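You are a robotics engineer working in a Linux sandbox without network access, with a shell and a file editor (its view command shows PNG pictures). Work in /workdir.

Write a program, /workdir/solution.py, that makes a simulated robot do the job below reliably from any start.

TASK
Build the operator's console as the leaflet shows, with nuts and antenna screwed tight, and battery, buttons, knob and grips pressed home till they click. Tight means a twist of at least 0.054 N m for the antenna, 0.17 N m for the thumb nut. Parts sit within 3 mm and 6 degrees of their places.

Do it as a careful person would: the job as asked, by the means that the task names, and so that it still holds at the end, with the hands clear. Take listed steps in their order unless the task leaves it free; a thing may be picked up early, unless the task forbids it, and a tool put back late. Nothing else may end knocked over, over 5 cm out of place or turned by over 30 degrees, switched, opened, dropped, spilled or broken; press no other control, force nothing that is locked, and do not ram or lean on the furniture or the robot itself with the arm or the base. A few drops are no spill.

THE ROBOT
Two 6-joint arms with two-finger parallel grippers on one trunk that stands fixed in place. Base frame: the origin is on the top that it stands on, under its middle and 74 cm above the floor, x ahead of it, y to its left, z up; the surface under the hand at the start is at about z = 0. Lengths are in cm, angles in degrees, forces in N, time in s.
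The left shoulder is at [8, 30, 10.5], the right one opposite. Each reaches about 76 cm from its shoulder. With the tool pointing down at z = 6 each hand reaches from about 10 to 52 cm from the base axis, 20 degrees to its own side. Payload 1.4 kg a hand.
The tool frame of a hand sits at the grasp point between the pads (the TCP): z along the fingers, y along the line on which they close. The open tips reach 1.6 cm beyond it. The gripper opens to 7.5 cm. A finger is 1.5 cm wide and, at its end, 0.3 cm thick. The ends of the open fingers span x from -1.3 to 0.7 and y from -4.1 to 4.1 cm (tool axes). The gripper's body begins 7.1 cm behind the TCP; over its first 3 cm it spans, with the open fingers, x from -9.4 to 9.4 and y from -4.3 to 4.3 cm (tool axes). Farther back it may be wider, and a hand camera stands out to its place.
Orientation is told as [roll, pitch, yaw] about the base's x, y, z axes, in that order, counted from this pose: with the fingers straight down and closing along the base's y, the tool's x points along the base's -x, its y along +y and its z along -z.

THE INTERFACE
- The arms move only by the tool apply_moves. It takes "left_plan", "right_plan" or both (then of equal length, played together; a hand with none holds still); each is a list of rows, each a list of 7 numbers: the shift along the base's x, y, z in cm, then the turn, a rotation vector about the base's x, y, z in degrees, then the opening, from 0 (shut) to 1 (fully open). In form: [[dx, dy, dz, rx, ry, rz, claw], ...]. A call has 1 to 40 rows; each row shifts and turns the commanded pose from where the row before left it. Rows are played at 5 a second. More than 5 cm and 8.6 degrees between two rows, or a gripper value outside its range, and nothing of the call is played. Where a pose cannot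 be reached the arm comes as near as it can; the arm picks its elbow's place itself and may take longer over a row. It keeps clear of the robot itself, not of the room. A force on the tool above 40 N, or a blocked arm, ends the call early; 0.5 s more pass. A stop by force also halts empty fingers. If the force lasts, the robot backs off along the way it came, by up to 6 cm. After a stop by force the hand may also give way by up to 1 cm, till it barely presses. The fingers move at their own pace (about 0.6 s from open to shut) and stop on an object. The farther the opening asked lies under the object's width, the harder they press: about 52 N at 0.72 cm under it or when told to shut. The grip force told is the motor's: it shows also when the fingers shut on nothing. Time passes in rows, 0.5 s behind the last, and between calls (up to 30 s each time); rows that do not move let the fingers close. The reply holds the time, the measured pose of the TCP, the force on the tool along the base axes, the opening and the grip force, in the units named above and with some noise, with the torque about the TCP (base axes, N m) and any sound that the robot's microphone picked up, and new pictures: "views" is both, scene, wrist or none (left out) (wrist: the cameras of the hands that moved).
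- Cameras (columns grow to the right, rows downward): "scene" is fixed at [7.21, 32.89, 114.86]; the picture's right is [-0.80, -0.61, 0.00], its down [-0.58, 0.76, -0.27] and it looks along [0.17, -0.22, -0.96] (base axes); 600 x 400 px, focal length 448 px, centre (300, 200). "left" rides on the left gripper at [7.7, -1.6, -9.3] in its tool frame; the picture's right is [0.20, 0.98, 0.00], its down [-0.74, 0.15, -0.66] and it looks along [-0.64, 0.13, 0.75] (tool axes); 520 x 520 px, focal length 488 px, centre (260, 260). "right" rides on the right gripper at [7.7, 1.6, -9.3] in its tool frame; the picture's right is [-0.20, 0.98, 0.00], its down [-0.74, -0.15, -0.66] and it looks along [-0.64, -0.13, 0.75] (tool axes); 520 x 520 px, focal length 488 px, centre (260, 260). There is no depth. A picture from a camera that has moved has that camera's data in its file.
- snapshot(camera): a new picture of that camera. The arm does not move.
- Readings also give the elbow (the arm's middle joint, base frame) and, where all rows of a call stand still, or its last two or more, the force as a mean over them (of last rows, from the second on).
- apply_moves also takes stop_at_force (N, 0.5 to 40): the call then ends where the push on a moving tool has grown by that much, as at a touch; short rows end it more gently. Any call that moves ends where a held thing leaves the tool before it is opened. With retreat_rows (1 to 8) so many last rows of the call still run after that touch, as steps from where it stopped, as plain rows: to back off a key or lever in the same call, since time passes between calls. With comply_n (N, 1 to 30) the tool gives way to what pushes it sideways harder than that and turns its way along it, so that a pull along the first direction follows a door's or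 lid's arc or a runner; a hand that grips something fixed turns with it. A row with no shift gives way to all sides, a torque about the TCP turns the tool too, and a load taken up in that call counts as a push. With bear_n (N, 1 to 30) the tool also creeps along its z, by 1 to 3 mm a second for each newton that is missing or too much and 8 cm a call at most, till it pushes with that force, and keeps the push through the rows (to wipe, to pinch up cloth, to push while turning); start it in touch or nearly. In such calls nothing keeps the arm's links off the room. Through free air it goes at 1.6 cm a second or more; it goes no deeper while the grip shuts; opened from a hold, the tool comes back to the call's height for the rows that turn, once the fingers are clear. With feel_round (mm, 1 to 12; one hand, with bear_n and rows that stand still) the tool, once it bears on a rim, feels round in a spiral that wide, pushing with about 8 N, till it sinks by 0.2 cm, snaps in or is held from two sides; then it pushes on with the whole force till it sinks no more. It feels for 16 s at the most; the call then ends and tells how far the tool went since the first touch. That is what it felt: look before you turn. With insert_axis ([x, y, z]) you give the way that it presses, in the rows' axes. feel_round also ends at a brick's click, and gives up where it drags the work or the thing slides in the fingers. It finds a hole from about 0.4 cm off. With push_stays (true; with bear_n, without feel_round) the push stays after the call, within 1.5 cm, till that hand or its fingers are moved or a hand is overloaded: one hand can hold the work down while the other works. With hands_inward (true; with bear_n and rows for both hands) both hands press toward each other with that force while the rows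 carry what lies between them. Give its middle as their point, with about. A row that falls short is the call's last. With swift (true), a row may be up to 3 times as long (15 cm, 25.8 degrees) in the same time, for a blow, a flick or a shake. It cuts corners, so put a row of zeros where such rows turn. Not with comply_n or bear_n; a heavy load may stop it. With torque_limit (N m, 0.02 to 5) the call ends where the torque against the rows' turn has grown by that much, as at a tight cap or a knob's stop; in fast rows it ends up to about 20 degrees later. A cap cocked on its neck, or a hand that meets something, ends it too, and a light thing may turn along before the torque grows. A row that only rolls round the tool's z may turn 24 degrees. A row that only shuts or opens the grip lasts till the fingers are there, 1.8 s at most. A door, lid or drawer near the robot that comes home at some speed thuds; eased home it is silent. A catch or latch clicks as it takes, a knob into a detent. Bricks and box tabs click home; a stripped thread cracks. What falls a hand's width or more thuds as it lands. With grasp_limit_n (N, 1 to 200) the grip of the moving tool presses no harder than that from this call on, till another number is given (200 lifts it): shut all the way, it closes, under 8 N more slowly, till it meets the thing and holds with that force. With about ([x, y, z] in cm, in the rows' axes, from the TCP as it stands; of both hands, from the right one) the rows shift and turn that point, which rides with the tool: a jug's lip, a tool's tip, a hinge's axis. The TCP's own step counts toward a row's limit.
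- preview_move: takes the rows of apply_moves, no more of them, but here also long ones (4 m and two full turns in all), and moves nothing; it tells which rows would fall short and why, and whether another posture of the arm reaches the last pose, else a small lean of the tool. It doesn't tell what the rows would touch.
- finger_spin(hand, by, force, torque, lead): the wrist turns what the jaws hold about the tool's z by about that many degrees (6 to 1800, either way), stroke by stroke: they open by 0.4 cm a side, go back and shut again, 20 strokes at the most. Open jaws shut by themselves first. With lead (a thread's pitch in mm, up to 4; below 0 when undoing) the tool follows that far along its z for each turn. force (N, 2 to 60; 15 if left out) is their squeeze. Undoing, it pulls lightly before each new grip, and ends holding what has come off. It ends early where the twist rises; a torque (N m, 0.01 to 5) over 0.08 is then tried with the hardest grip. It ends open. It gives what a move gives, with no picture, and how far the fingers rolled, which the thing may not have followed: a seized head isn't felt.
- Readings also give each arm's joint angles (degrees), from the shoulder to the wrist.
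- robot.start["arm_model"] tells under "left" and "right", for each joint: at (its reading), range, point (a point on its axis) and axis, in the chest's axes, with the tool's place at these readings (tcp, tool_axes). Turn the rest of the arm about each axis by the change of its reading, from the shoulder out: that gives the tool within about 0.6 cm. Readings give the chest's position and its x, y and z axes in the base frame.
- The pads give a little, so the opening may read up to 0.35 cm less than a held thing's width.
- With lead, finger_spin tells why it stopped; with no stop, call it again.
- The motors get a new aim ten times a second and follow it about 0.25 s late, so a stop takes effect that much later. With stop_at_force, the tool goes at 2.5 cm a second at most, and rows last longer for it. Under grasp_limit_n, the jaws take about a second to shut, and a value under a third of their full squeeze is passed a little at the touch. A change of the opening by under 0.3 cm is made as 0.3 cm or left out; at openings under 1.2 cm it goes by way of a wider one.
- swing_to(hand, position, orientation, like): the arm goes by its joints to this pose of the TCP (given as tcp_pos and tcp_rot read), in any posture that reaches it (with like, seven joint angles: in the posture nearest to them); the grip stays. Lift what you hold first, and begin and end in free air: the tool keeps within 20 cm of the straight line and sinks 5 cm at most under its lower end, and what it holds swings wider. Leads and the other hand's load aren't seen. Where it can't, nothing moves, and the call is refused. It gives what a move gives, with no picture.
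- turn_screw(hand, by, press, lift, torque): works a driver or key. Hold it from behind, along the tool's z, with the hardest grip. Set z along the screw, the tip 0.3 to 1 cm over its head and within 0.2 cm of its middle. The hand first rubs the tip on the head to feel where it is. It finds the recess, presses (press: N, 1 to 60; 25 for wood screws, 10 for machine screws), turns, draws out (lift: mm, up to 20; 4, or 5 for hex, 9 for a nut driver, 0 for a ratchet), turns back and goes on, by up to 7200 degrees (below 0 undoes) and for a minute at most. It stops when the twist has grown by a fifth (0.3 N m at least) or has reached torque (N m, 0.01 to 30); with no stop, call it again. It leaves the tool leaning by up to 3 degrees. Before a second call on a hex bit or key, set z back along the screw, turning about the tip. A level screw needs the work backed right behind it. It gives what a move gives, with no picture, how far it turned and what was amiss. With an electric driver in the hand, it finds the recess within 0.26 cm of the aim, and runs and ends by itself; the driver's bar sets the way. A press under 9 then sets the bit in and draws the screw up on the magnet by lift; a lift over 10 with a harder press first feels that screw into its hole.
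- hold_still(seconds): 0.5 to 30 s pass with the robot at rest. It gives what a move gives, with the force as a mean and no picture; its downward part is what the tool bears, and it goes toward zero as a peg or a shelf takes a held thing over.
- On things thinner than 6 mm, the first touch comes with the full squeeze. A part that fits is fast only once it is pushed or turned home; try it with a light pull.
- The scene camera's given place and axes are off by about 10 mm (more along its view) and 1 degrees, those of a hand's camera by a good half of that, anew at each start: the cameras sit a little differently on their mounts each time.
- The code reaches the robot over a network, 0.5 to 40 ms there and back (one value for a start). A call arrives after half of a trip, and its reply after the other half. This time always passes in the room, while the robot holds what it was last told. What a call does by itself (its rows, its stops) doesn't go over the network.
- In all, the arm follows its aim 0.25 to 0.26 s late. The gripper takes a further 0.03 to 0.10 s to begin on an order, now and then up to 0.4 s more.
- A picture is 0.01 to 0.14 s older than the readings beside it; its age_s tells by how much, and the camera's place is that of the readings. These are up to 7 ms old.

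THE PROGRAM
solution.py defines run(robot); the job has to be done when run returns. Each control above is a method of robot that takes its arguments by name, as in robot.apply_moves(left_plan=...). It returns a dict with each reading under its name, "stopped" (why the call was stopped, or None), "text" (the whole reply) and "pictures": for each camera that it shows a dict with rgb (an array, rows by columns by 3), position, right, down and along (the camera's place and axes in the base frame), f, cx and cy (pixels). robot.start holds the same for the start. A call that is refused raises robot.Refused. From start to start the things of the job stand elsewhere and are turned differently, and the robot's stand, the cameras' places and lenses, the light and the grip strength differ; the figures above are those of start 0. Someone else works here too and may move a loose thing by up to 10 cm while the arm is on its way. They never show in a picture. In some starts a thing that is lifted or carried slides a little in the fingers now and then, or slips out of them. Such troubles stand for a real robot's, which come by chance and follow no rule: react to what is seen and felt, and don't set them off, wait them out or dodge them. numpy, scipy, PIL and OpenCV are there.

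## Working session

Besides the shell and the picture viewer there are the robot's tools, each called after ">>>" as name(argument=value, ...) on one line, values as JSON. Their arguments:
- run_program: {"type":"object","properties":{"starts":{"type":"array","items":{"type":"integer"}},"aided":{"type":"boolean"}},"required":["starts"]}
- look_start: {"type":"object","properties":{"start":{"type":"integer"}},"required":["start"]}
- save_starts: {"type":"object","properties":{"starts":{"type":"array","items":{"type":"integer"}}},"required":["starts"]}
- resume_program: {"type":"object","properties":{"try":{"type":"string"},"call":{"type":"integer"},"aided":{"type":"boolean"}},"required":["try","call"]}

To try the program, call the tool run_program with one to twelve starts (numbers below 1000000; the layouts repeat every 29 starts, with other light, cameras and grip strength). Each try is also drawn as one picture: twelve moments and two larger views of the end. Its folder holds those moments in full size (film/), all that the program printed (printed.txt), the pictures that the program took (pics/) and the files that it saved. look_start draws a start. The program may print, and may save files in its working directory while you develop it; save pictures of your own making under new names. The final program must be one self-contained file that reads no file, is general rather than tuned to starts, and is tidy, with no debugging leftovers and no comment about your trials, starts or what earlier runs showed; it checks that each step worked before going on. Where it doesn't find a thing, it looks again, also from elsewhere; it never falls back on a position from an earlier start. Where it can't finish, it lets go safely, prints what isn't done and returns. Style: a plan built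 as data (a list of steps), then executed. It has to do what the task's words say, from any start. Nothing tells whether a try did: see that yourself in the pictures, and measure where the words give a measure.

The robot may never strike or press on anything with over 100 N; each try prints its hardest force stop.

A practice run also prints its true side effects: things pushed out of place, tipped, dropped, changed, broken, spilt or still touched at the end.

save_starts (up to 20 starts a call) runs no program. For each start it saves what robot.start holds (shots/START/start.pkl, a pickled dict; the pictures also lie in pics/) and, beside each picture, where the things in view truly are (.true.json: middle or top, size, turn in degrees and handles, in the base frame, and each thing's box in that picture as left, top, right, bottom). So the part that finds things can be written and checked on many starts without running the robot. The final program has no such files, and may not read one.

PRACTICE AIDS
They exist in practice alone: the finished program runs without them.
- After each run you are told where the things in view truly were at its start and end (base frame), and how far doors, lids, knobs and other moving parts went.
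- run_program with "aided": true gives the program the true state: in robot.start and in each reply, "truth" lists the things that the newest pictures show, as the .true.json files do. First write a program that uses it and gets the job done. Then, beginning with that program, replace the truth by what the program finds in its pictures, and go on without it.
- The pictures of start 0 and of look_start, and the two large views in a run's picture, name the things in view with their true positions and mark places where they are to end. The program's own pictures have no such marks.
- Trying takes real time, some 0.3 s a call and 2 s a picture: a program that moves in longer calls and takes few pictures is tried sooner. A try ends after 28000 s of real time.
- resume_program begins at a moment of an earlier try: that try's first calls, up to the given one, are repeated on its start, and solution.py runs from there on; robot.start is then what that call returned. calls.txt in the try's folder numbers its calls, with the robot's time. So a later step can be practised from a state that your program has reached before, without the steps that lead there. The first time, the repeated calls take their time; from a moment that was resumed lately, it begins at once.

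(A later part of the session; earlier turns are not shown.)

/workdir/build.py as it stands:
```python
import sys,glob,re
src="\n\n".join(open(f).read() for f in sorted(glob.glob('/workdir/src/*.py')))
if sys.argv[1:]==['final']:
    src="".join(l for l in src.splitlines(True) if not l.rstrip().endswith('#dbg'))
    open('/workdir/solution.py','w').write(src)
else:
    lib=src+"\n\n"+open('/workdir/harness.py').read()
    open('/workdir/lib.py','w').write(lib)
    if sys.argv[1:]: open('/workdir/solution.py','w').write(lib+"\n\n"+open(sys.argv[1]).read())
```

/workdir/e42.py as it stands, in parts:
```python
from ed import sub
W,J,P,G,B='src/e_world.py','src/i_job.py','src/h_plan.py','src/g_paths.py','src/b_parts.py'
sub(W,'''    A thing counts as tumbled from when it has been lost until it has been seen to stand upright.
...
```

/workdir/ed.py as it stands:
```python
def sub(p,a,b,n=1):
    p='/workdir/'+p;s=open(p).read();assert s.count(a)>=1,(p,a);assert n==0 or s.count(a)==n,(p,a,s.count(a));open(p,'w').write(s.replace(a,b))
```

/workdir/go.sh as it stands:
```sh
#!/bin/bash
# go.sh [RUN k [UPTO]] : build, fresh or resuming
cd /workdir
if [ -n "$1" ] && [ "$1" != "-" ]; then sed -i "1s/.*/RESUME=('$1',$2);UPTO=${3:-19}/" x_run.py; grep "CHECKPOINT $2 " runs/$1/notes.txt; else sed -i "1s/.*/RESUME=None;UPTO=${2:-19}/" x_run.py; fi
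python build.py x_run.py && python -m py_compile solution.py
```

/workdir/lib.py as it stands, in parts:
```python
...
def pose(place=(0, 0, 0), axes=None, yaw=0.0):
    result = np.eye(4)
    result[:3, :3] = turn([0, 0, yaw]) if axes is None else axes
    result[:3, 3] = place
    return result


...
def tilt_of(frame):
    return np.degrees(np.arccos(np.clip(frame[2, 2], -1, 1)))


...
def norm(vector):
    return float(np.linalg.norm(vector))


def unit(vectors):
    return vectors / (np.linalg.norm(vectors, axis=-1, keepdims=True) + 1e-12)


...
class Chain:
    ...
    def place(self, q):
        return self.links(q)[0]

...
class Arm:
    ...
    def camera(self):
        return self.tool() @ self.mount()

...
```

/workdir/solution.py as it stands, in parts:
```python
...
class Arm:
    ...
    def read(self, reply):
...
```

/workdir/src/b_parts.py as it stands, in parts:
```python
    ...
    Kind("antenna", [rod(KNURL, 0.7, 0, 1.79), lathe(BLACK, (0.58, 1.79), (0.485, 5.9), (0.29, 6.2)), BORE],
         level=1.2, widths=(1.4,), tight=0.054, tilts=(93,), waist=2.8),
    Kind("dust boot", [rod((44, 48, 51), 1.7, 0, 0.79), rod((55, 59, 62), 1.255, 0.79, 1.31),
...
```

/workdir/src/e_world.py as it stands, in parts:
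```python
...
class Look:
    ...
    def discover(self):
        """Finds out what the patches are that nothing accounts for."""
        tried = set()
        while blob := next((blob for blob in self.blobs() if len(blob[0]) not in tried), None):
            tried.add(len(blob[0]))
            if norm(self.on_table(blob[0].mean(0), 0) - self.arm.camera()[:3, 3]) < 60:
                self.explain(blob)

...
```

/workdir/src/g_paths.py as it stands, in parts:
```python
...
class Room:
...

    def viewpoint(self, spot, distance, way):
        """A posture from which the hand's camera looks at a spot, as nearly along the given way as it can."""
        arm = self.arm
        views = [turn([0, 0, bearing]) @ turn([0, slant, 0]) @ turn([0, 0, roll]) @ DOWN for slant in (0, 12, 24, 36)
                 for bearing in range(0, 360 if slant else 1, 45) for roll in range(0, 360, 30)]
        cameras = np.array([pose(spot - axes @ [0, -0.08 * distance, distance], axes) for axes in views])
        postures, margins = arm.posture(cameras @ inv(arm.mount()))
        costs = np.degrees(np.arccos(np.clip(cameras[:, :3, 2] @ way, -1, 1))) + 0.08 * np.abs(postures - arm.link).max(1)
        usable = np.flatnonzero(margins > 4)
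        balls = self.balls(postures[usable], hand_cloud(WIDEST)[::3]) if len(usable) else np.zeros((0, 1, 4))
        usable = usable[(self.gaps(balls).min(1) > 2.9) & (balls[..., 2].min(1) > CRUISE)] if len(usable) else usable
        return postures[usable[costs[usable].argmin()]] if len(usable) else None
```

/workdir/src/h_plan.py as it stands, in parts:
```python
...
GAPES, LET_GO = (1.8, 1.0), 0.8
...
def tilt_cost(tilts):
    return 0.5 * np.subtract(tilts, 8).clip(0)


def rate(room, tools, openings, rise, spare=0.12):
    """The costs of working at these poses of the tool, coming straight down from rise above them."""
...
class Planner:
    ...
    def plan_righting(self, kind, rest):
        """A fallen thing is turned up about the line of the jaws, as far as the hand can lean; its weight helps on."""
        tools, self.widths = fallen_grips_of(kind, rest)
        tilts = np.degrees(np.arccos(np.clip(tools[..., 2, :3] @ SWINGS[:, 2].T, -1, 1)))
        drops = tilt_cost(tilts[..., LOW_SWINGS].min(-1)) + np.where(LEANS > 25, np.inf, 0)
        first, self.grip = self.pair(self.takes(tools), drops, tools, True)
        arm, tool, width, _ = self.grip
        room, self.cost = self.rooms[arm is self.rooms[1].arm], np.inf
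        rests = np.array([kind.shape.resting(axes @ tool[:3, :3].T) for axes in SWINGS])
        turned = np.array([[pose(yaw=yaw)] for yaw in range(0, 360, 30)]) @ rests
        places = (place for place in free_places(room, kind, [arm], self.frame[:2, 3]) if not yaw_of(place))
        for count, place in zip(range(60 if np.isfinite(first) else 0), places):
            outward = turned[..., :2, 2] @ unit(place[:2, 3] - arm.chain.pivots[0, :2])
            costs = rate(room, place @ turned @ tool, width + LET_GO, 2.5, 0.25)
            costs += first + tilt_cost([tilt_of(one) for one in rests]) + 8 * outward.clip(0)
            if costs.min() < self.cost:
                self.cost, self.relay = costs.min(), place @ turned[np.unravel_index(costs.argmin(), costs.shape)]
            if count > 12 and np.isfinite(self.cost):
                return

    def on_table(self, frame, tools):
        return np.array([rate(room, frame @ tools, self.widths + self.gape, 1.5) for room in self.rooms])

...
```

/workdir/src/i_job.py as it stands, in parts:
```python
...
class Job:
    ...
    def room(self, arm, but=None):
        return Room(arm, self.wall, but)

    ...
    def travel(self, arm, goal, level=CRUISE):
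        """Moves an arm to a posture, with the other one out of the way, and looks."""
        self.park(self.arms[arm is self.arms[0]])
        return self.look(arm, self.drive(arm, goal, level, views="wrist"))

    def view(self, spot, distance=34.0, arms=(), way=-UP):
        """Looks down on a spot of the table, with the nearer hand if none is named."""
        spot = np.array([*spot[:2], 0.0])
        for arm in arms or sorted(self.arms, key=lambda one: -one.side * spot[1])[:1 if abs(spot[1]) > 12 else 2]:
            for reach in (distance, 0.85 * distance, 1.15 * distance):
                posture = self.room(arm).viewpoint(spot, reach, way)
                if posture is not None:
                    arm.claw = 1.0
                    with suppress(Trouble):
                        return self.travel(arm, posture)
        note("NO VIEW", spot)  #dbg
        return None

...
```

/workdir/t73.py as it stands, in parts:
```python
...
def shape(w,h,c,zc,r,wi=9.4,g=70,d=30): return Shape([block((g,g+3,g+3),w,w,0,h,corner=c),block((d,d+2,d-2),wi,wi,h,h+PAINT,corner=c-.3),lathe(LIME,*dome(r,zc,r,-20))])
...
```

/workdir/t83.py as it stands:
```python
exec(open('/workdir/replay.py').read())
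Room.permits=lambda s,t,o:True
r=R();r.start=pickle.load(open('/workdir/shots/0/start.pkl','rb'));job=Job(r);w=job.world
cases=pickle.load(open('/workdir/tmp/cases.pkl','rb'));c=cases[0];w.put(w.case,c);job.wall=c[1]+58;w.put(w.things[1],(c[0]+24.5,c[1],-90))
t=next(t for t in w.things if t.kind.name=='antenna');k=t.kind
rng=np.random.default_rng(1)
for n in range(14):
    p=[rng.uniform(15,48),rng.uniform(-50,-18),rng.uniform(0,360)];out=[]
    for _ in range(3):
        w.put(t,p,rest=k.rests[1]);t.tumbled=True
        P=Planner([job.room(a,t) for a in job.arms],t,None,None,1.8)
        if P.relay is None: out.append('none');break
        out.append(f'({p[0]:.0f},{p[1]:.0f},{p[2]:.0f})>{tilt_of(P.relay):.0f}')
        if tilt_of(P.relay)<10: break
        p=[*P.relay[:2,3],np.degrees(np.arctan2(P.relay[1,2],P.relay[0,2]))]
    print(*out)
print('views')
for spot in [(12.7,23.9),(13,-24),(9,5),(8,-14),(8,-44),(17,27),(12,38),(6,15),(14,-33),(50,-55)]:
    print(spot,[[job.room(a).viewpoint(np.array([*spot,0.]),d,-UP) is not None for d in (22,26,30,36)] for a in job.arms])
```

```bash
cd /workdir; python - <<'E'
from ed import sub
sub('src/b_parts.py','tight=0.054, tilts=(93,), waist=2.8)','tight=0.054, tilts=(93,), waist=4.6)')
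sub('src/h_plan.py','''        turned = np.array([[pose(yaw=yaw)] for yaw in range(0, 360, 30)]) @ rests
''','''        turned = np.array([[pose(yaw=yaw)] for yaw in range(0, 360, 30)]) @ rests
        left = np.array([tilt_of(one) for one in rests])
        falls = left > np.degrees(np.arctan2(min(kind.widths) / 2, kind.shape.middle[2]))
''')
sub('src/h_plan.py','''            outward = turned[..., :2, 2] @ unit(place[:2, 3] - arm.chain.pivots[0, :2])
            costs = rate(room, place @ turned @ tool, width + LET_GO, 2.5, 0.25)
            costs += first + tilt_cost([tilt_of(one) for one in rests]) + 8 * outward.clip(0)
''','''            outward = unit(turned[..., :2, 2]) @ unit(place[:2, 3] - arm.chain.pivots[0, :2])
            costs = rate(room, place @ turned @ tool, width + LET_GO, 2.5, 0.25)
            costs += first + tilt_cost(left) + 25 * falls * outward.clip(0)
''')
sub('src/h_plan.py','''        """A fallen thing is turned up about the line of the jaws, as far as the hand can lean; its weight helps on."""
''','''        """A fallen thing is turned up about the line of the jaws, as far as the hand can lean; its weight helps on.

        Where it will fall back, its top is not to point away from the arm: the hand could not lean to take it again.
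        """
''')
sub('src/e_world.py','''            if norm(self.on_table(blob[0].mean(0), 0) - self.arm.camera()[:3, 3]) < 60:
''','''            spot = self.on_table(blob[0].mean(0), 0)
            if norm(spot - self.arm.camera()[:3, 3]) < 60 and spot[0] < 66:
''')
sub('src/g_paths.py','''    def viewpoint(self, spot, distance, way):
        """A posture from which the hand's camera looks at a spot, as nearly along the given way as it can."""
        arm = self.arm
''','''    def viewpoint(self, spot, distance, way, aside=0.0):
        """A posture from which the camera looks at a spot, or aside of it, as nearly along the given way as it can."""
        arm = self.arm
        spot = spot + aside * unit((spot - arm.chain.pivots[0]) * [1, 1, 0])
''')
sub('src/i_job.py','''        for arm in arms or sorted(self.arms, key=lambda one: -one.side * spot[1])[:1 if abs(spot[1]) > 12 else 2]:
            for reach in (distance, 0.85 * distance, 1.15 * distance):
                posture = self.room(arm).viewpoint(spot, reach, way)
                if posture is not None:
                    arm.claw = 1.0
                    with suppress(Trouble):
                        return self.travel(arm, posture)
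''','''        arms = arms or sorted(self.arms, key=lambda one: -one.side * spot[1])[:1 if abs(spot[1]) > 12 else 2]
        for aside, arm, scale in product((0, 4, 8), arms, (1, 0.85, 1.15)):
            posture = self.room(arm).viewpoint(spot, scale * distance, way, aside)
            if posture is not None:
                arm.claw = 1.0
                with suppress(Trouble):
                    return self.travel(arm, posture)
''')
E
sed -i 's/^    print(spot,\[\[job.*/    a=job.arms[spot[1]<0];res=[]\n    for aside in (0,4,8):\n        for way in SIDELONG:\n            q=job.room(a).viewpoint(np.array([*spot,0.]),26,way,aside)\n            if q is not None:\n                c=carry(inv(a.tool(q)@a.mount()),[*spot,0]);res.append((aside,*(260+488*c[:2]\/c[2]).astype(int).tolist()))\n    print(spot,res[:5])/' t83.py; ./go.sh - >/dev/null; cd scratch; NOTES=/dev/null python ../t83.py
```

```text
(32,-20,52)>8
(46,-40,152)>13 (31,-47,-120)>8
(42,-37,198)>13 (33,-45,60)>8
(16,-26,194)>73 (39,-33,90)>8
(26,-25,109)>8
(30,-46,145)>13 (31,-45,60)>8
(22,-42,270)>8
(24,-34,353)>8
(47,-27,195)>13 (39,-27,90)>8
(24,-45,349)>8
(32,-46,224)>8
(41,-30,330)>30 (43,-28,90)>8
(16,-33,165)>73 (35,-33,90)>8
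(17,-29,307)>8
views
(12.7, 23.9) [(4, 295, 277), (4, 185, 223), (4, 335, 217), (8, 284, 342), (8, 251, 64)]
(13, -24) [(4, 223, 276), (4, 184, 215), (4, 334, 225), (8, 232, 340), (8, 108, 210)]
(9, 5) [(0, 260, 220), (0, 259, 220), (0, 259, 220), (4, 328, 250), (4, 316, 267)]
(8, -14) [(0, 259, 220), (0, 260, 220), (0, 259, 220), (4, 333, 228), (4, 194, 249)]
(8, -44) [(0, 260, 220), (0, 259, 220), (0, 260, 220), (4, 186, 229), (4, 308, 165)]
(17, 27) [(0, 259, 220), (0, 259, 220), (0, 259, 220), (4, 304, 270), (4, 185, 203)]
(12, 38) [(4, 317, 262), (4, 186, 229), (4, 335, 211), (8, 371, 300), (8, 115, 238)]
(6, 15) [(0, 260, 220), (0, 260, 220), (0, 259, 220), (4, 297, 285), (4, 332, 206)]
(14, -33) [(4, 212, 257), (4, 193, 249), (4, 193, 249), (8, 172, 288), (8, 185, 80)]
(50, -55) [(0, 260, 220), (0, 260, 220), (0, 259, 220), (4, 195, 258), (4, 189, 239)]
```

```bash
cd /workdir; ls runs | grep -E "^03[0-9]" | sed 's/_start/ /' | awk '{a[$1]=a[$1]" "$2} END{for(k in a) print k":"a[k]}' | sort; cp -r src backup/src_10; ./go.sh -; cat st.sh; python -c "import ast;ast.parse(open('solution.py').read())"; tail -32 solution.py | cut -c1-150
```

```text
030: 1 11 16 17 2 22 23 25 3 6 7 9
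031: 6
032: 6
033: 6
034: 6
035: 13 14 15
036: 0 1 11 16 18 19 22 25 26 27 3 7
037: 1 18 2 20 21 22 24 25 26 28 4 5
038: 21
039: 1 18 22 25 3 6
#!/bin/bash
# st.sh RUN k [pattern] [max] : notes of step k
awk "/CHECKPOINT $2 /,/CHECKPOINT $(($2+1)) /" runs/$1/notes.txt | grep -E "${3:-PLAN|GRIP|SUNK|PUSH|GAUGE|SLID|DONE|TROUBLE|TEXT|STOPPED|REFUSED|Error|NO VIEW}" | sed 's/  */ /g; s/\[ /[/g; s/-0\. /0 /g; s/-0\.\]/0]/g' | cut -c1-${W:-140} | head -${4:-30}
def rank(job, thing, fits):
    if not fits: return note("INSPECT no views")
    S = np.array([[f[0] for f in one] for one in fits]); T = S.sum(0); n = len(YAWS); out = []
    for r in np.argsort(-T.reshape(-1, n).max(1))[:4]:
        i = r * n + T[r * n:(r + 1) * n].argmax(); b = fits[S[:, i].argmax()][i]
        out.append(f"r{r} tilt {tilt_of(b[2]):.0f} yaw {b[1][2]:.0f} {S[:, i].round()} opp {T[r * n + (i + n // 2) % n]:.0f}")
    note("INSPECT", thing.kind.name, np.array(fits[0][T.argmax()][1]), *out)
    for a in job.arms:
        for t in (a.reply or {}).get("truth") or []:
            if t["name"] == thing.kind.name: note("TRUTH", a.name, t["name"], np.array(t["centre"]), t.get("yaw"), "tilt", t.get("tilt"), "foot", t["f


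RESUME=None;UPTO=19
def run(robot):
    import traceback
    if RESUME: job=restore(robot,f'/workdir/runs/{RESUME[0]}/ck{RESUME[1]:02d}.pkl');first=RESUME[1]
    else:
        job=Job(Recorder(robot));first=0
        job.begin()
    n=first
    try:
        for n in range(first,UPTO):
            checkpoint(job,n)
            _STATE['limit']=min(_STATE['clock']+800,3600) if _STATE['clock'] else 9999
            if not job.install(PLAN[n]):
                print('FAILED step',n);break
        else:
            checkpoint(job,UPTO)
            for arm in job.arms: job.park(arm)
    except Exception as e:
        print('step',n,repr(e));note(traceback.format_exc())
    print('cpu',round(_tm.process_time()))
```

>>> run_program(starts=[18,21,25,6,8,9,10,12,13,15,17,23], aided=true)

```text
start 18: the program ran to its end; ended at 1805 s after 1115 calls; force stops 0; side effects: none; picture: runs/042_start18/film.png
truly, at the start (base frame, cm): circuit board middle [41.9, -3.7, 2.1], turned -94.0 degrees; face panel middle [56.3, 53.7, 1.0], turned 8.0 degrees; radio module middle [44.6, 36.2, 2.3], turned 93.0 degrees; joystick module middle [26.1, 54.9, 3.6], turned 135.0 degrees; dust boot middle [24.6, 47.8, 1.0], turned -15.0 degrees; joystick module middle [17.9, 1.2, 3.6], turned -80.0 degrees; dust boot middle [24.8, -14.0, 1.0], turned 37.0 degrees; battery middle [17.4, 26.4, 1.2], turned 73.0 degrees; antenna middle [36.7, -15.7, 3.1], turned -51.0 degrees; ball grip middle [29.6, 41.3, 1.4], turned -79.0 degrees; thumb nut middle [18.6, 19.6, 0.8], turned 140.0 degrees; ball grip middle [52.7, -25.3, 1.4], turned -17.0 degrees; thumb nut middle [19.9, 11.8, 0.8], turned 157.0 degrees; green button middle [25.0, -27.2, 0.7], turned 23.0 degrees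; yellow button middle [4.8, 46.1, 0.7], turned 88.0 degrees; blue button middle [43.3, 5.6, 0.7], turned -28.0 degrees
truly, at the end (base frame, cm): face panel middle [31.7, 17.9, 5.0], turned -90.0 degrees; dust boot middle [27.7, 26.0, 5.4], turned 83.0 degrees; dust boot middle [27.5, 10.0, 5.4], turned -139.0 degrees; antenna middle [36.0, 10.1, 7.6], turned 39.0 degrees; ball grip middle [27.7, 26.0, 8.4], turned -35.0 degrees; thumb nut middle [32.1, 7.2, 5.1], turned -30.0 degrees; ball grip middle [27.5, 10.0, 8.4], turned 22.0 degrees; thumb nut middle [32.3, 28.8, 5.1], turned -53.0 degrees; green button middle [27.3, 22.0, 5.3], turned 85.0 degrees; yellow button middle [27.3, 19.3, 5.3], turned -82.0 degrees; blue button middle [27.3, 16.6, 5.3], turned -152.0 degrees; white button middle [27.3, 13.9, 5.3], turned -52.0 degrees; dial knob middle [36.1, 20.7, 5.4], turned 29.0 degrees; stop button middle [36.0, 15.3, 5.8], turned -167.0 degrees; console case middle [31.6, 18.0, 2.7], turned -90.0 degrees; long post middle [33.7, -69.5, 4.5], turned -90.0 degrees
cpu 142

start 21: the program ran to its end; ended at 1915 s after 975 calls; force stops 0; side effects: none; picture: runs/042_start21/film.png
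truly, at the start (base frame, cm): circuit board middle [46.8, -24.3, 2.1], turned -91.0 degrees; face panel middle [50.7, 35.1, 1.0], turned -105.0 degrees; radio module middle [43.6, -1.3, 2.3], turned 146.0 degrees; joystick module middle [26.8, 27.0, 3.6], turned -94.0 degrees; dust boot middle [11.1, 16.5, 1.0], turned 167.0 degrees; joystick module middle [32.9, -20.9, 3.6], turned -99.0 degrees; dust boot middle [32.4, -34.7, 1.0], turned -104.0 degrees; battery middle [35.6, 18.0, 1.2], turned 82.0 degrees; antenna middle [34.1, -42.1, 3.1], turned -56.0 degrees; thumb nut middle [47.4, 8.1, 0.8], turned -174.0 degrees; ball grip middle [38.1, -37.2, 1.4], turned -169.0 degrees; thumb nut middle [18.1, -3.7, 0.8], turned -3.0 degrees; green button middle [26.2, -25.6, 0.7], turned 31.0 degrees; blue button middle [16.9, -20.1, 0.7], turned -105.0 degrees; white button middle [26.6, 20.7, 0.7], turned -33.0 degrees; dial knob middle [49.4, 0.5, 0.9], turned 79.0 degrees
truly, at the end (base frame, cm): circuit board middle [31.7, -2.1, 3.3], turned -90.0 degrees; face panel middle [31.7, -2.1, 5.0], turned -90.0 degrees; joystick module middle [27.8, 6.0, 4.3], turned -90.0 degrees; dust boot middle [11.1, 16.5, 1.0], turned 167.0 degrees; joystick module middle [27.7, -10.1, 4.3], turned 180.0 degrees; dust boot middle [32.4, -34.7, 1.0], turned -104.0 degrees; antenna middle [45.3, -36.9, 0.6], turned -138.0 degrees; ball grip middle [29.8, 37.3, 1.4], turned -155.0 degrees; thumb nut middle [32.3, -12.9, 5.1], turned -12.0 degrees; ball grip middle [38.1, -37.2, 1.4], turned -169.0 degrees; thumb nut middle [32.4, 8.7, 5.1], turned -167.0 degrees; green button middle [26.2, -25.6, 0.7], turned 31.0 degrees; blue button middle [16.9, -20.1, 0.7], turned -105.0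 degrees; white button middle [26.6, 20.7, 0.7], turned -33.0 degrees; dial knob middle [49.4, 0.5, 0.9], turned 79.0 degrees; stop button middle [18.9, -36.6, 1.2], turned 29.0 degrees
FAILED step 8
cpu 172

start 25: the program ran to its end; ended at 1727 s after 1098 calls; force stops 0; side effects: none; picture: runs/042_start25/film.png
truly, at the start (base frame, cm): circuit board middle [43.1, -17.8, 2.1], turned -86.0 degrees; face panel middle [56.3, 40.1, 1.0], turned -129.0 degrees; radio module middle [49.4, -6.3, 2.3], turned -32.0 degrees; joystick module middle [27.7, 20.9, 3.6], turned -21.0 degrees; dust boot middle [21.4, 21.2, 1.0], turned -93.0 degrees; joystick module middle [23.5, -28.9, 3.6], turned -102.0 degrees; dust boot middle [40.3, -29.6, 1.0], turned -50.0 degrees; battery middle [46.9, 5.0, 1.2], turned -89.0 degrees; antenna middle [51.8, -30.1, 3.1], turned -106.0 degrees; ball grip middle [14.2, 5.2, 1.4], turned 3.0 degrees; thumb nut middle [13.4, -0.6, 0.8], turned 137.0 degrees; ball grip middle [39.6, -35.2, 1.4], turned 12.0 degrees; thumb nut middle [27.7, -36.0, 0.8], turned -132.0 degrees; green button middle [13.1, -25.7, 0.7], turned 78.0 degrees; yellow button middle [35.7, 23.9, 0.7], turned -1.0 degrees; blue button middle [14.8, -17.1, 0.7], turned 6.0 degrees
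truly, at the end (base frame, cm): face panel middle [31.7, 3.0, 5.0], turned -90.0 degrees; dust boot middle [27.7, 11.0, 5.4], turned -97.0 degrees; joystick module middle [27.6, -4.9, 4.3], turned -90.0 degrees; dust boot middle [27.6, -4.9, 5.4], turned 166.0 degrees; antenna middle [36.1, -4.8, 7.6], turned 145.0 degrees; ball grip middle [27.7, 11.0, 8.4], turned 62.0 degrees; thumb nut middle [32.3, 13.8, 5.1], turned -51.0 degrees; ball grip middle [27.6, -4.9, 8.4], turned -34.0 degrees; thumb nut middle [32.3, -7.8, 5.1], turned -57.0 degrees; green button middle [27.4, 7.1, 5.3], turned -127.0 degrees; yellow button middle [27.4, 4.4, 5.3], turned -16.0 degrees; blue button middle [27.4, 1.7, 5.3], turned -65.0 degrees; white button middle [27.4, -1.0, 5.3], turned -50.0 degrees; dial knob middle [36.2, 5.9, 5.4], turned 17.0 degrees; stop button middle [36.1, 0.5, 5.8], turned -172.0 degrees
cpu 128

start 6: the program ran to its end; ended at 1811 s after 1079 calls; force stops 0; side effects: none; picture: runs/042_start6/film.png
truly, at the start (base frame, cm): circuit board middle [47.1, -13.8, 2.1], turned -104.0 degrees; face panel middle [56.7, 44.3, 1.0], turned -163.0 degrees; radio module middle [51.9, 3.7, 2.3], turned -137.0 degrees; joystick module middle [47.9, 17.3, 3.6], turned -58.0 degrees; dust boot middle [31.5, 36.9, 1.0], turned -4.0 degrees; dust boot middle [19.1, -30.6, 1.0], turned 77.0 degrees; battery middle [16.4, 14.2, 1.2], turned 45.0 degrees; antenna middle [48.8, -31.5, 3.1], turned -105.0 degrees; thumb nut middle [16.2, 32.2, 0.8], turned -100.0 degrees; ball grip middle [31.7, -28.3, 1.4], turned -15.0 degrees; thumb nut middle [22.3, -13.8, 0.8], turned -132.0 degrees; green button middle [51.8, -4.0, 0.7], turned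 -64.0 degrees; yellow button middle [50.7, 30.7, 0.7], turned -119.0 degrees; blue button middle [14.8, -7.7, 0.7], turned -152.0 degrees; white button middle [35.0, 30.4, 0.7], turned -11.0 degrees; dial knob middle [22.9, 39.8, 0.9], turned 110.0 degrees
truly, at the end (base frame, cm): face panel middle [31.7, 8.0, 5.0], turned -91.0 degrees; dust boot middle [27.9, 16.2, 5.4], turned 138.0 degrees; dust boot middle [27.5, 0.1, 5.4], turned -52.0 degrees; antenna middle [36.0, 0.2, 7.6], turned -75.0 degrees; ball grip middle [27.9, 16.2, 8.4], turned -172.0 degrees; thumb nut middle [32.1, -2.8, 5.1], turned -54.0 degrees; ball grip middle [27.5, 0.1, 8.4], turned 134.0 degrees; thumb nut middle [32.5, 18.8, 5.1], turned -142.0 degrees; green button middle [27.5, 12.1, 5.3], turned -22.0 degrees; yellow button middle [27.4, 9.4, 5.3], turned -145.0 degrees; blue button middle [27.4, 6.7, 5.3], turned 75.0 degrees; white button middle [27.3, 4.0, 5.3], turned 169.0 degrees; dial knob middle [36.2, 10.7, 5.4], turned -45.0 degrees; stop button middle [36.0, 5.3, 5.8], turned 42.0 degrees; console case middle [31.7, 8.0, 2.7], turned -91.0 degrees
cpu 128

start 8: the program ran to its end; ended at 2269 s after 1386 calls; force stops 0; side effects: none; picture: runs/042_start8/film.png
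truly, at the start (base frame, cm): circuit board middle [44.9, -24.9, 2.1], turned -61.0 degrees; face panel middle [46.9, 25.0, 1.0], turned -87.0 degrees; radio module middle [46.6, -12.1, 2.3], turned 51.0 degrees; joystick module middle [29.7, 13.9, 3.6], turned -95.0 degrees; dust boot middle [15.5, 7.5, 1.0], turned 176.0 degrees; joystick module middle [11.1, -6.9, 3.6], turned -74.0 degrees; dust boot middle [28.0, -28.5, 1.0], turned 164.0 degrees; battery middle [18.5, -4.4, 1.2], turned -159.0 degrees; antenna middle [39.0, -37.6, 3.1], turned -53.0 degrees; ball grip middle [7.0, 15.3, 1.4], turned 25.0 degrees; thumb nut middle [17.5, 13.8, 0.8], turned 43.0 degrees; thumb nut middle [14.2, -17.8, 0.8], turned -111.0 degrees; green button middle [22.0, -29.8, 0.7], turned 157.0 degrees; blue button middle [43.7, -3.8, 0.7], turned -51.0 degrees; white button middle [27.1, 22.9, 0.7], turned -171.0 degrees; dial knob middle [27.5, 29.5, 0.9], turned 117.0 degrees
truly, at the end (base frame, cm): face panel middle [32.3, -2.5, 5.0], turned -87.0 degrees; dust boot middle [27.9, 5.4, 5.4], turned 20.0 degrees; joystick module middle [28.6, -10.6, 4.3], turned 3.0 degrees; dust boot middle [28.6, -10.5, 5.4], turned -178.0 degrees; antenna middle [37.0, -10.0, 7.6], turned 178.0 degrees; ball grip middle [27.8, 5.4, 8.4], turned 31.0 degrees; thumb nut middle [32.3, 8.4, 5.1], turned 141.0 degrees; ball grip middle [28.6, -10.6, 8.4], turned 81.0 degrees; thumb nut middle [33.4, -13.2, 5.1], turned 148.0 degrees; green button middle [27.8, 1.4, 5.3], turned 61.0 degrees; yellow button middle [27.9, -1.3, 5.3], turned -150.0 degrees; blue button middle [28.0, -4.0, 5.3], turned -55.0 degrees; white button middle [28.1, -6.7, 5.3], turned 16.0 degrees; dial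 knob middle [36.6, 0.6, 5.4], turned 176.0 degrees; stop button middle [36.8, -4.8, 5.8], turned -10.0 degrees; console case middle [32.3, -2.4, 2.7], turned -87.0 degrees
cpu 155

start 9: the program ran to its end; ended at 1851 s after 1083 calls; force stops 0; side effects: none; picture: runs/042_start9/film.png
truly, at the start (base frame, cm): circuit board middle [46.9, -21.5, 2.1], turned 55.0 degrees; face panel middle [45.0, 33.7, 1.0], turned -80.0 degrees; joystick module middle [49.9, 0.0, 3.6], turned -96.0 degrees; dust boot middle [20.3, 6.4, 1.0], turned -110.0 degrees; joystick module middle [14.1, 0.8, 3.6], turned 95.0 degrees; dust boot middle [18.5, -28.1, 1.0], turned 44.0 degrees; battery middle [50.8, -6.1, 1.2], turned 57.0 degrees; antenna middle [32.2, -39.3, 3.1], turned -96.0 degrees; ball grip middle [15.0, 15.9, 1.4], turned -51.0 degrees; thumb nut middle [25.5, 34.9, 0.8], turned -170.0 degrees; ball grip middle [8.5, -12.9, 1.4], turned 51.0 degrees; thumb nut middle [7.7, -5.4, 0.8], turned 57.0 degrees; green button middle [35.0, -19.6, 0.7], turned 115.0 degrees; yellow button middle [7.9, 17.6, 0.7], turned -93.0 degrees; blue button middle [45.1, -1.8, 0.7], turned -166.0 degrees; dial knob middle [25.3, 30.8, 0.9], turned 95.0 degrees
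truly, at the end (base frame, cm): face panel middle [31.7, 3.0, 5.0], turned -89.0 degrees; joystick module middle [27.7, -5.0, 4.3], turned -90.0 degrees; dust boot middle [27.6, 11.0, 5.4], turned -108.0 degrees; dust boot middle [27.6, -5.0, 5.4], turned -97.0 degrees; antenna middle [36.1, -4.8, 7.6], turned -12.0 degrees; ball grip middle [27.6, 11.0, 8.4], turned -62.0 degrees; thumb nut middle [32.2, 13.8, 5.1], turned -164.0 degrees; ball grip middle [27.7, -5.0, 8.4], turned 46.0 degrees; thumb nut middle [32.3, -7.8, 5.1], turned -175.0 degrees; green button middle [27.3, 7.0, 5.3], turned 178.0 degrees; yellow button middle [27.4, 4.3, 5.3], turned -149.0 degrees; blue button middle [27.4, 1.6, 5.3], turned -1.0 degrees; white button middle [27.4, -1.1, 5.3], turned 61.0 degrees; dial knob middle [36.2, 5.8, 5.4], turned 169.0 degrees; stop button middle [36.1, 0.4, 5.8], turned 90.0 degrees; tennis ball middle [50.6, -40.2, 3.7], turned 74.0 degrees
cpu 136

start 10: the program ran to its end; ended at 1791 s after 1085 calls; force stops 0; side effects: none; picture: runs/042_start10/film.png
truly, at the start (base frame, cm): circuit board middle [42.4, -20.7, 2.1], turned -90.0 degrees; face panel middle [45.9, 38.6, 1.0], turned -93.0 degrees; radio module middle [46.8, 4.0, 2.3], turned -12.0 degrees; joystick module middle [18.1, 12.6, 3.6], turned -170.0 degrees; joystick module middle [50.4, -7.5, 3.6], turned 147.0 degrees; dust boot middle [14.7, -8.6, 1.0], turned 164.0 degrees; battery middle [46.8, 10.2, 1.2], turned 73.0 degrees; antenna middle [30.9, -36.2, 3.1], turned -98.0 degrees; ball grip middle [19.2, 32.0, 1.4], turned -137.0 degrees; thumb nut middle [16.5, 23.6, 0.8], turned -58.0 degrees; ball grip middle [18.4, -1.4, 1.4],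 turned -179.0 degrees; thumb nut middle [14.3, 7.4, 0.8], turned -152.0 degrees; green button middle [35.0, -12.6, 0.7], turned -67.0 degrees; yellow button middle [53.5, 17.4, 0.7], turned -33.0 degrees; blue button middle [22.0, -24.3, 0.7], turned -179.0 degrees; white button middle [29.7, 24.9, 0.7], turned -86.0 degrees
truly, at the end (base frame, cm): face panel middle [31.7, 8.0, 5.0], turned -90.0 degrees; radio module middle [36.1, 0.1, 3.0], turned -92.0 degrees; dust boot middle [27.7, 15.9, 5.4], turned -91.0 degrees; joystick module middle [27.6, -0.1, 4.3], turned 0.0 degrees; dust boot middle [27.6, -0.1, 5.4], turned 2.0 degrees; antenna middle [36.1, 0.1, 7.6], turned -26.0 degrees; ball grip middle [27.7, 16.0, 8.4], turned 156.0 degrees; thumb nut middle [32.3, -2.9, 5.1], turned -31.0 degrees; ball grip middle [27.6, -0.1, 8.4], turned -107.0 degrees; thumb nut middle [32.4, 18.7, 5.1], turned 59.0 degrees; green button middle [27.5, 12.0, 5.3], turned -68.0 degrees; yellow button middle [27.4, 9.3, 5.3], turned 111.0 degrees; blue button middle [27.4, 6.6, 5.3], turned 126.0 degrees; white button middle [27.4, 3.9, 5.3], turned -170.0 degrees; dial knob middle [36.3, 10.7, 5.4], turned -110.0 degrees; stop button middle [36.1, 5.3, 5.8], turned 54.0 degrees
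cpu 133

start 12: the program ran to its end; ended at 1664 s after 980 calls; force stops 0; side effects: none; picture: runs/042_start12/film.png
truly, at the start (base frame, cm): circuit board middle [45.3, -14.7, 2.1], turned -102.0 degrees; face panel middle [45.6, 40.7, 1.0], turned -84.0 degrees; radio module middle [50.1, 5.3, 2.3], turned 169.0 degrees; joystick module middle [16.2, 31.7, 3.6], turned 119.0 degrees; dust boot middle [31.2, 37.7, 1.0], turned -24.0 degrees; joystick module middle [29.5, -35.2, 3.6], turned 137.0 degrees; dust boot middle [44.3, 11.4, 1.0], turned -103.0 degrees; battery middle [15.5, 9.3, 1.2], turned -83.0 degrees; antenna middle [38.9, -31.2, 3.1], turned -69.0 degrees; ball grip middle [14.2, 25.8, 1.4], turned -79.0 degrees; thumb nut middle [30.9, 56.8, 0.8], turned 16.0 degrees; ball grip middle [33.6, -17.7, 1.4], turned -153.0 degrees; green button middle [45.1, 6.6, 0.7], turned 166.0 degrees; yellow button middle [20.0, 17.6, 0.7], turned -89.0 degrees; blue button middle [31.9, -11.7, 0.7], turned -94.0 degrees; white button middle [25.0, 24.7, 0.7], turned -173.0 degrees
truly, at the end (base frame, cm): face panel middle [31.6, 8.0, 5.0], turned -90.0 degrees; radio module middle [35.9, 0.2, 3.0], turned 89.0 degrees; dust boot middle [27.6, 16.2, 5.4], turned -61.0 degrees; dust boot middle [27.4, 0.0, 5.4], turned -124.0 degrees; antenna middle [35.9, 0.2, 7.6], turned 175.0 degrees; ball grip middle [27.4, 0.1, 8.4], turned -20.0 degrees; thumb nut middle [32.2, 18.8, 5.1], turned 91.0 degrees; ball grip middle [27.6, 16.1, 8.4], turned -131.0 degrees; thumb nut middle [32.1, -2.8, 5.1], turned -101.0 degrees; green button middle [27.3, 12.1, 5.3], turned 158.0 degrees; yellow button middle [27.3, 9.4, 5.3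], turned -77.0 degrees; blue button middle [27.2, 6.7, 5.3], turned -47.0 degrees; white button middle [27.2, 4.0, 5.3], turned 65.0 degrees; dial knob middle [36.1, 10.8, 5.4], turned 72.0 degrees; stop button middle [35.9, 5.4, 5.8], turned 174.0 degrees; tennis ball middle [50.4, -28.3, 3.7], turned 87.0 degrees
cpu 122

start 13: the program ran to its end; ended at 1795 s after 1209 calls; force stops 0; side effects: none; picture: runs/042_start13/film.png
truly, at the start (base frame, cm): circuit board middle [47.3, -19.7, 2.1], turned -92.0 degrees; face panel middle [42.5, 32.1, 1.0], turned -88.0 degrees; radio module middle [42.9, -7.5, 2.3], turned 81.0 degrees; joystick module middle [11.5, -8.8, 3.6], turned -31.0 degrees; dust boot middle [18.2, 5.1, 1.0], turned 59.0 degrees; joystick module middle [52.9, 6.7, 3.6], turned 120.0 degrees; dust boot middle [30.1, -25.3, 1.0], turned -132.0 degrees; battery middle [44.3, 9.4, 1.2], turned 0.0 degrees; antenna middle [28.6, -32.3, 3.1], turned -78.0 degrees; ball grip middle [10.4, 8.5, 1.4], turned 77.0 degrees; thumb nut middle [15.2, 13.1, 0.8], turned 62.0 degrees; thumb nut middle [22.9, -19.6, 0.8], turned 75.0 degrees; green button middle [38.5, -13.9, 0.7], turned 83.0 degrees; yellow button middle [21.9, 39.2, 0.7], turned 110.0 degrees; blue button middle [20.8, -11.2, 0.7], turned 61.0 degrees; white button middle [48.6, 15.3, 0.7], turned 174.0 degrees
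truly, at the end (base frame, cm): face panel middle [31.6, 3.1, 5.0], turned -90.0 degrees; dust boot middle [27.6, 11.1, 5.4], turned 54.0 degrees; joystick module middle [27.6, -4.9, 4.3], turned 180.0 degrees; dust boot middle [27.5, -4.9, 5.4], turned -96.0 degrees; antenna middle [36.0, -4.7, 7.6], turned 21.0 degrees; ball grip middle [27.6, 11.1, 8.4], turned 52.0 degrees; thumb nut middle [32.2, 13.9, 5.1], turned 164.0 degrees; ball grip middle [27.6, -4.9, 8.4], turned 155.0 degrees; thumb nut middle [32.2, -7.7, 5.1], turned 154.0 degrees; green button middle [27.3, 7.1, 5.3], turned 54.0 degrees; yellow button middle [27.3, 4.4, 5.3], turned -44.0 degrees; blue button middle [27.3, 1.7, 5.3], turned 35.0 degrees; white button middle [27.3, -1.0, 5.3], turned 179.0 degrees; dial knob middle [36.1, 5.8, 5.4], turned -41.0 degrees; stop button middle [36.0, 0.4, 5.8], turned -49.0 degrees; tennis ball middle [52.2, -32.7, 3.7], turned 99.0 degrees
cpu 138

start 15: the program ran to its end; ended at 2247 s after 1428 calls; force stops 0; side effects: none; picture: runs/042_start15/film.png
truly, at the start (base frame, cm): circuit board middle [47.8, -8.4, 2.1], turned -85.0 degrees; face panel middle [45.0, 52.1, 1.0], turned 56.0 degrees; radio module middle [38.5, -18.3, 2.3], turned -37.0 degrees; joystick module middle [13.7, 23.2, 3.6], turned 111.0 degrees; joystick module middle [25.3, -6.8, 3.6], turned -14.0 degrees; dust boot middle [18.5, -22.0, 1.0], turned 73.0 degrees; battery middle [50.8, 27.0, 1.2], turned 147.0 degrees; antenna middle [43.1, -28.4, 3.1], turned -74.0 degrees; ball grip middle [12.7, 39.9, 1.4], turned -131.0 degrees; thumb nut middle [51.1, 17.6, 0.8], turned 33.0 degrees; ball grip middle [49.1, 5.6, 1.4], turned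 -171.0 degrees; thumb nut middle [52.2, 10.4, 0.8], turned -26.0 degrees; green button middle [32.7, -24.6, 0.7], turned 154.0 degrees; yellow button middle [44.7, 16.6, 0.7], turned -35.0 degrees; blue button middle [44.3, -32.3, 0.7], turned 163.0 degrees; white button middle [32.3, 30.6, 0.7], turned -58.0 degrees
truly, at the end (base frame, cm): face panel middle [31.6, 13.0, 5.0], turned -90.0 degrees; dust boot middle [27.7, 21.0, 5.4], turned 27.0 degrees; dust boot middle [27.6, 5.0, 5.4], turned 144.0 degrees; antenna middle [36.0, 5.2, 7.6], turned 41.0 degrees; ball grip middle [27.7, 21.0, 8.4], turned -39.0 degrees; thumb nut middle [32.3, 23.8, 5.1], turned -133.0 degrees; ball grip middle [27.6, 5.0, 8.4], turned 164.0 degrees; thumb nut middle [32.2, 2.2, 5.1], turned -77.0 degrees; green button middle [27.4, 17.1, 5.3], turned -13.0 degrees; yellow button middle [27.4, 14.4, 5.3], turned 131.0 degrees; blue button middle [27.4, 11.7, 5.3], turned 21.0 degrees; white button middle [27.4, 9.0, 5.3], turned 117.0 degrees; dial knob middle [36.2, 15.8, 5.4], turned 9.0 degrees; stop button middle [36.1, 10.4, 5.8], turned 126.0 degrees; console case middle [31.6, 13.0, 2.7], turned -90.0 degrees; long post middle [33.7, -74.5, 4.5], turned -90.0 degrees
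cpu 160

start 17: the program ran to its end; ended at 1120 s after 434 calls; force stops 0; side effects: none; picture: runs/042_start17/film.png
truly, at the start (base frame, cm): circuit board middle [44.1, -35.5, 2.1], turned -53.0 degrees; face panel middle [46.8, 17.9, 1.0], turned -93.0 degrees; radio module middle [29.5, -28.8, 2.3], turned -17.0 degrees; joystick module middle [32.6, 16.7, 3.6], turned -111.0 degrees; dust boot middle [13.1, 23.8, 1.0], turned -137.0 degrees; joystick module middle [8.5, -44.3, 3.6], turned 61.0 degrees; dust boot middle [16.4, -43.0, 1.0], turned -129.0 degrees; battery middle [31.1, 27.8, 1.2], turned -140.0 degrees; antenna middle [44.0, -52.7, 3.1], turned -92.0 degrees; ball grip middle [10.5, 4.4, 1.4], turned 88.0 degrees; thumb nut middle [36.5, 34.1, 0.8], turned 37.0 degrees; ball grip middle [30.1, -54.7, 1.4], turned 151.0 degrees; thumb nut middle [47.3, -21.8, 0.8], turned -3.0 degrees; green button middle [14.3, -13.8, 0.7], turned -120.0 degrees; yellow button middle [44.8, -14.0, 0.7], turned -107.0 degrees; blue button middle [16.4, -22.4, 0.7], turned 33.0 degrees
truly, at the end (base frame, cm): circuit board middle [31.5, -12.0, 3.3], turned -90.0 degrees; face panel middle [45.2, 3.8, 3.2], turned -92.0 degrees; radio module middle [35.9, -19.8, 3.0], turned 90.0 degrees; joystick module middle [27.5, -4.0, 4.3], turned 0.0 degrees; dust boot middle [13.1, 23.8, 1.0], turned -137.0 degrees; joystick module middle [27.5, -20.0, 4.3], turned 0.0 degrees; dust boot middle [16.4, -43.0, 1.0], turned -129.0 degrees; battery middle [35.7, -4.0, 1.9], turned -89.0 degrees; antenna middle [44.0, -52.7, 3.1], turned -92.0 degrees; ball grip middle [10.5, 4.4, 1.4], turned 88.0 degrees; thumb nut middle [36.5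, 34.1, 0.8], turned 37.0 degrees; ball grip middle [30.1, -54.7, 1.4], turned 151.0 degrees; thumb nut middle [47.3, -21.8, 0.8], turned -3.0 degrees; green button middle [14.3, -13.8, 0.7], turned -120.0 degrees; yellow button middle [44.8, -14.0, 0.7], turned -107.0 degrees; blue button middle [16.4, -22.4, 0.7], turned 33.0 degrees
step 5 RuntimeError('dev time limit')
cpu 139

start 23: the program ran to its end; ended at 1703 s after 1011 calls; force stops 0; side effects: none; picture: runs/042_start23/film.png
truly, at the start (base frame, cm): circuit board middle [45.7, -2.3, 2.1], turned 99.0 degrees; face panel middle [46.5, 47.2, 1.0], turned -87.0 degrees; radio module middle [31.1, -4.2, 2.3], turned 95.0 degrees; joystick module middle [23.5, 35.5, 3.6], turned -1.0 degrees; dust boot middle [30.7, 35.8, 1.0], turned 62.0 degrees; joystick module middle [16.2, 15.2, 3.6], turned 110.0 degrees; dust boot middle [31.1, -10.0, 1.0], turned 144.0 degrees; battery middle [45.6, 26.5, 1.2], turned 115.0 degrees; antenna middle [45.1, -23.6, 3.1], turned -76.0 degrees; ball grip middle [11.9, 48.3, 1.4], turned 15.0 degrees; thumb nut middle [19.8, 26.1, 0.8], turned -104.0 degrees; ball grip middle [20.5, 4.4, 1.4], turned 16.0 degrees; thumb nut middle [47.2, 9.3, 0.8], turned 66.0 degrees; green button middle [14.0, -16.0, 0.7], turned -89.0 degrees; yellow button middle [45.3, 17.8, 0.7], turned -20.0 degrees; blue button middle [16.0, -6.8, 0.7], turned -81.0 degrees
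truly, at the end (base frame, cm): face panel middle [31.6, 18.0, 5.0], turned -90.0 degrees; radio module middle [36.0, 10.2, 3.0], turned 89.0 degrees; dust boot middle [27.6, 26.0, 5.4], turned -172.0 degrees; dust boot middle [27.5, 9.9, 5.4], turned 156.0 degrees; antenna middle [36.0, 10.2, 7.6], turned -160.0 degrees; ball grip middle [27.6, 26.0, 8.4], turned -56.0 degrees; thumb nut middle [32.2, 28.8, 5.1], turned 43.0 degrees; ball grip middle [27.5, 10.0, 8.4], turned 121.0 degrees; thumb nut middle [32.2, 7.2, 5.1], turned 32.0 degrees; green button middle [27.3, 22.0, 5.3], turned 127.0 degrees; yellow button middle [27.3, 19.3, 5.3], turned -166.0 degrees; blue button middle [27.3, 16.6, 5.3], turned 169.0 degrees; white button middle [27.3, 13.9, 5.3], turned -153.0 degrees; dial knob middle [36.1, 20.8, 5.4], turned -174.0 degrees; stop button middle [36.0, 15.4, 5.8], turned -100.0 degrees; console case middle [31.6, 18.0, 2.7], turned -90.0 degrees
cpu 137
```

```bash
cd /workdir; for d in runs/042_start*; do echo "== ${d##*start} done $(grep -c DONE $d/notes.txt)"; grep -E "TROUBLE|INSPECT|NO VIEW" $d/notes.txt | cut -c1-150 | head -22; done
```

```text
== 10 done 19
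[862 1424s] TROUBLE the white button is not where it was
[866 1445s] INSPECT white button [22.64 23.4  73.64] r0 tilt 0 yaw 71 [35. 37. 39.] opp 108 r2 tilt 180 yaw -90 [22. 23. 24.] opp 69 r1 tilt 91 yaw -1
== 12 done 19
[768 1333s] TROUBLE the stop button is not where it was
[773 1354s] INSPECT stop button [ 35.89 -42.05 161.57] r0 tilt 0 yaw 161 [35. 56. 63.] opp 152 r1 tilt 56 yaw -170 [ 9. 28. 29.] opp 44 r6 tilt 180 ya
== 13 done 19
[861 1438s] TROUBLE the arm cannot get there
[865 1463s] INSPECT stop button [  15.06  -26.86 -179.9 ] r0 tilt 0 yaw -179 [38. 37. 51.] opp 119 r1 tilt 56 yaw 36 [24. 27.  9.] opp 23 r6 tilt 180 
== 15 done 19
[46 116s] TROUBLE stopped in row 5 (left hand): the held thing left the tool; the commanded pose is now the measured one
[57 147s] INSPECT joystick module [ 14.32  23.17 -70.33] r0 tilt 0 yaw -70 [51. 46. 65.] opp 162 r1 tilt 90 yaw 17 [4. 3. 2.] opp 6
[137 223s] INSPECT joystick module [ 18.77   0.37 150.79] r0 tilt 0 yaw 151 [53. 53. 69.] opp 174 r1 tilt 90 yaw -124 [2. 1. 4.] opp 5
== 17 done 5
[193 340s] TROUBLE stopped in row 10 (left hand): the held thing left the tool; the commanded pose is now the measured one
[267 574s] TROUBLE the face panel is nowhere to be seen
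[338 807s] TROUBLE the face panel is nowhere to be seen
[410 1040s] TROUBLE the face panel is nowhere to be seen
== 18 done 19
[94 194s] TROUBLE the arm cannot get there
[98 209s] INSPECT battery [16.63 27.02 73.79] r0 tilt 0 yaw 74 [67. 66. 69.] opp 5 r1 tilt 90 yaw 163 [33. 29. 24.] opp 46 r7 tilt 180 yaw 75 [20. 27.
[167 228s] TROUBLE the hand cannot get there with this grip
[181 263s] INSPECT battery [37.08 36.09 89.15] r0 tilt 0 yaw 89 [79. 57. 45.] opp 13 r1 tilt 90 yaw -91 [43. 14.  8.] opp 48 r7 tilt 180 yaw 86 [14. 2
== 21 done 8
[101 222s] TROUBLE stopped in row 8 (left hand): the held thing left the tool; the commanded pose is now the measured one
[108 252s] INSPECT battery [ 29.53  18.04 -30.41] r6 tilt 180 yaw -30 [41. 47. 52.] opp 117 r7 tilt 180 yaw 60 [41. 47. 52.] opp 117 r5 tilt 180 yaw -
[125 301s] INSPECT battery [ 35.06  45.36 121.76] r1 tilt 90 yaw 122 [44. 47. 55.] opp 87 r3 tilt 90 yaw 122 [35. 51. 45.] opp 92 r6 tilt 180 yaw -53 
[146 371s] INSPECT battery [ 40.61  20.76 -60.46] r0 tilt 0 yaw -60 [64. 63. 56.] opp 8 r7 tilt 180 yaw 120 [16. 29. 17.] opp 47 r6 tilt 180 yaw 30 [1
[248 540s] TROUBLE the circuit board does not go down
[854 1520s] TROUBLE the fingers are not round the middle of the antenna
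[879 1599s] INSPECT antenna [ 37.9  -43.98 -36.19] r1 tilt 93 yaw -33 [21. 28. 42.] opp 11 r0 tilt 0 yaw -108 [1. 2. 0.] opp 2
[899 1646s] INSPECT antenna [ 45.69 -31.67  50.7 ] r1 tilt 93 yaw 51 [61. 30. 35.] opp 11 r0 tilt 0 yaw -168 [2. 0. 4.] opp 6
[919 1692s] INSPECT antenna [ 45.24 -39.49 -55.91] r1 tilt 93 yaw -54 [14. 32. 50.] opp 8 r0 tilt 0 yaw -108 [3. 1. 0.] opp 3
[937 1736s] INSPECT antenna [ 45.67 -36.27 -44.02] r1 tilt 93 yaw -38 [24. 30. 42.] opp 9 r0 tilt 0 yaw -179 [1. 5. 0.] opp 6
[938 1743s] TROUBLE the antenna is not where it was
[943 1764s] INSPECT antenna [ 45.85 -36.04 -43.28] r1 tilt 93 yaw -41 [15. 32. 44.] opp 8 r0 tilt 0 yaw 17 [1. 5. 0.] opp 5
[944 1771s] TROUBLE the antenna is not where it was
[949 1792s] INSPECT antenna [ 45.84 -36.09 -42.1 ] r1 tilt 93 yaw -42 [16. 30. 44.] opp 8 r0 tilt 0 yaw -61 [1. 4. 0.] opp 5
[950 1799s] TROUBLE the antenna is not where it was
[955 1820s] INSPECT antenna [ 45.87 -35.99 -43.49] r1 tilt 93 yaw -40 [24. 31. 43.] opp 11 r0 tilt 0 yaw -105 [1. 5. 0.] opp 5
[956 1827s] TROUBLE the antenna is not where it was
[961 1848s] INSPECT antenna [ 45.89 -36.02 -43.36] r1 tilt 93 yaw -41 [22. 33. 45.] opp 10 r0 tilt 0 yaw -0 [1. 4. 0.] opp 5
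[962 1855s] TROUBLE the antenna is not where it was
[967 1876s] INSPECT antenna [ 45.92 -36.07 -41.92] r1 tilt 93 yaw -38 [10. 31. 44.] opp 7 r0 tilt 0 yaw 14 [1. 4. 0.] opp 5
[968 1884s] TROUBLE the antenna is not where it was
[973 1905s] INSPECT antenna [ 45.98 -35.86 -43.65] r1 tilt 93 yaw -41 [15. 37. 44.] opp 9 r0 tilt 0 yaw -13 [1. 4. 0.] opp 4
== 23 done 19
== 25 done 19
[904 1400s] TROUBLE the stop button is not where it was
[908 1419s] INSPECT stop button [  33.67  -26.9  -125.64] r0 tilt 0 yaw -127 [43. 56. 60.] opp 152 r1 tilt 56 yaw 170 [11. 29. 28.] opp 36 r6 tilt 180
== 6 done 19
[971 1615s] TROUBLE stopped in row 6 (right hand): the held thing left the tool; the commanded pose is now the measured one
[980 1646s] INSPECT dust boot [ 20.56 -28.67 -89.73] r0 tilt 0 yaw -90 [60. 42. 58.] opp 156 r3 tilt 180 yaw 126 [32. 37. 34.] opp 101 r2 tilt 130 yaw
== 8 done 19
[164 325s] TROUBLE stopped in row 5 (left hand): the held thing left the tool; the commanded pose is now the measured one
[798 1339s] TROUBLE the fingers have not taken the antenna properly
[804 1362s] INSPECT antenna [ 39.07 -37.59   4.07] r0 tilt 0 yaw 1 [37. 41. 50.] opp 125 r1 tilt 93 yaw -138 [0. 0. 3.] opp 2
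[1132 1862s] TROUBLE the white button is not where it was
[1136 1878s] INSPECT white button [ 29.65  17.24 144.78] r0 tilt 0 yaw 145 [52. 46. 42.] opp 138 r2 tilt 180 yaw 46 [23. 21. 28.] opp 69 r1 tilt 91 ya
== 9 done 19
```

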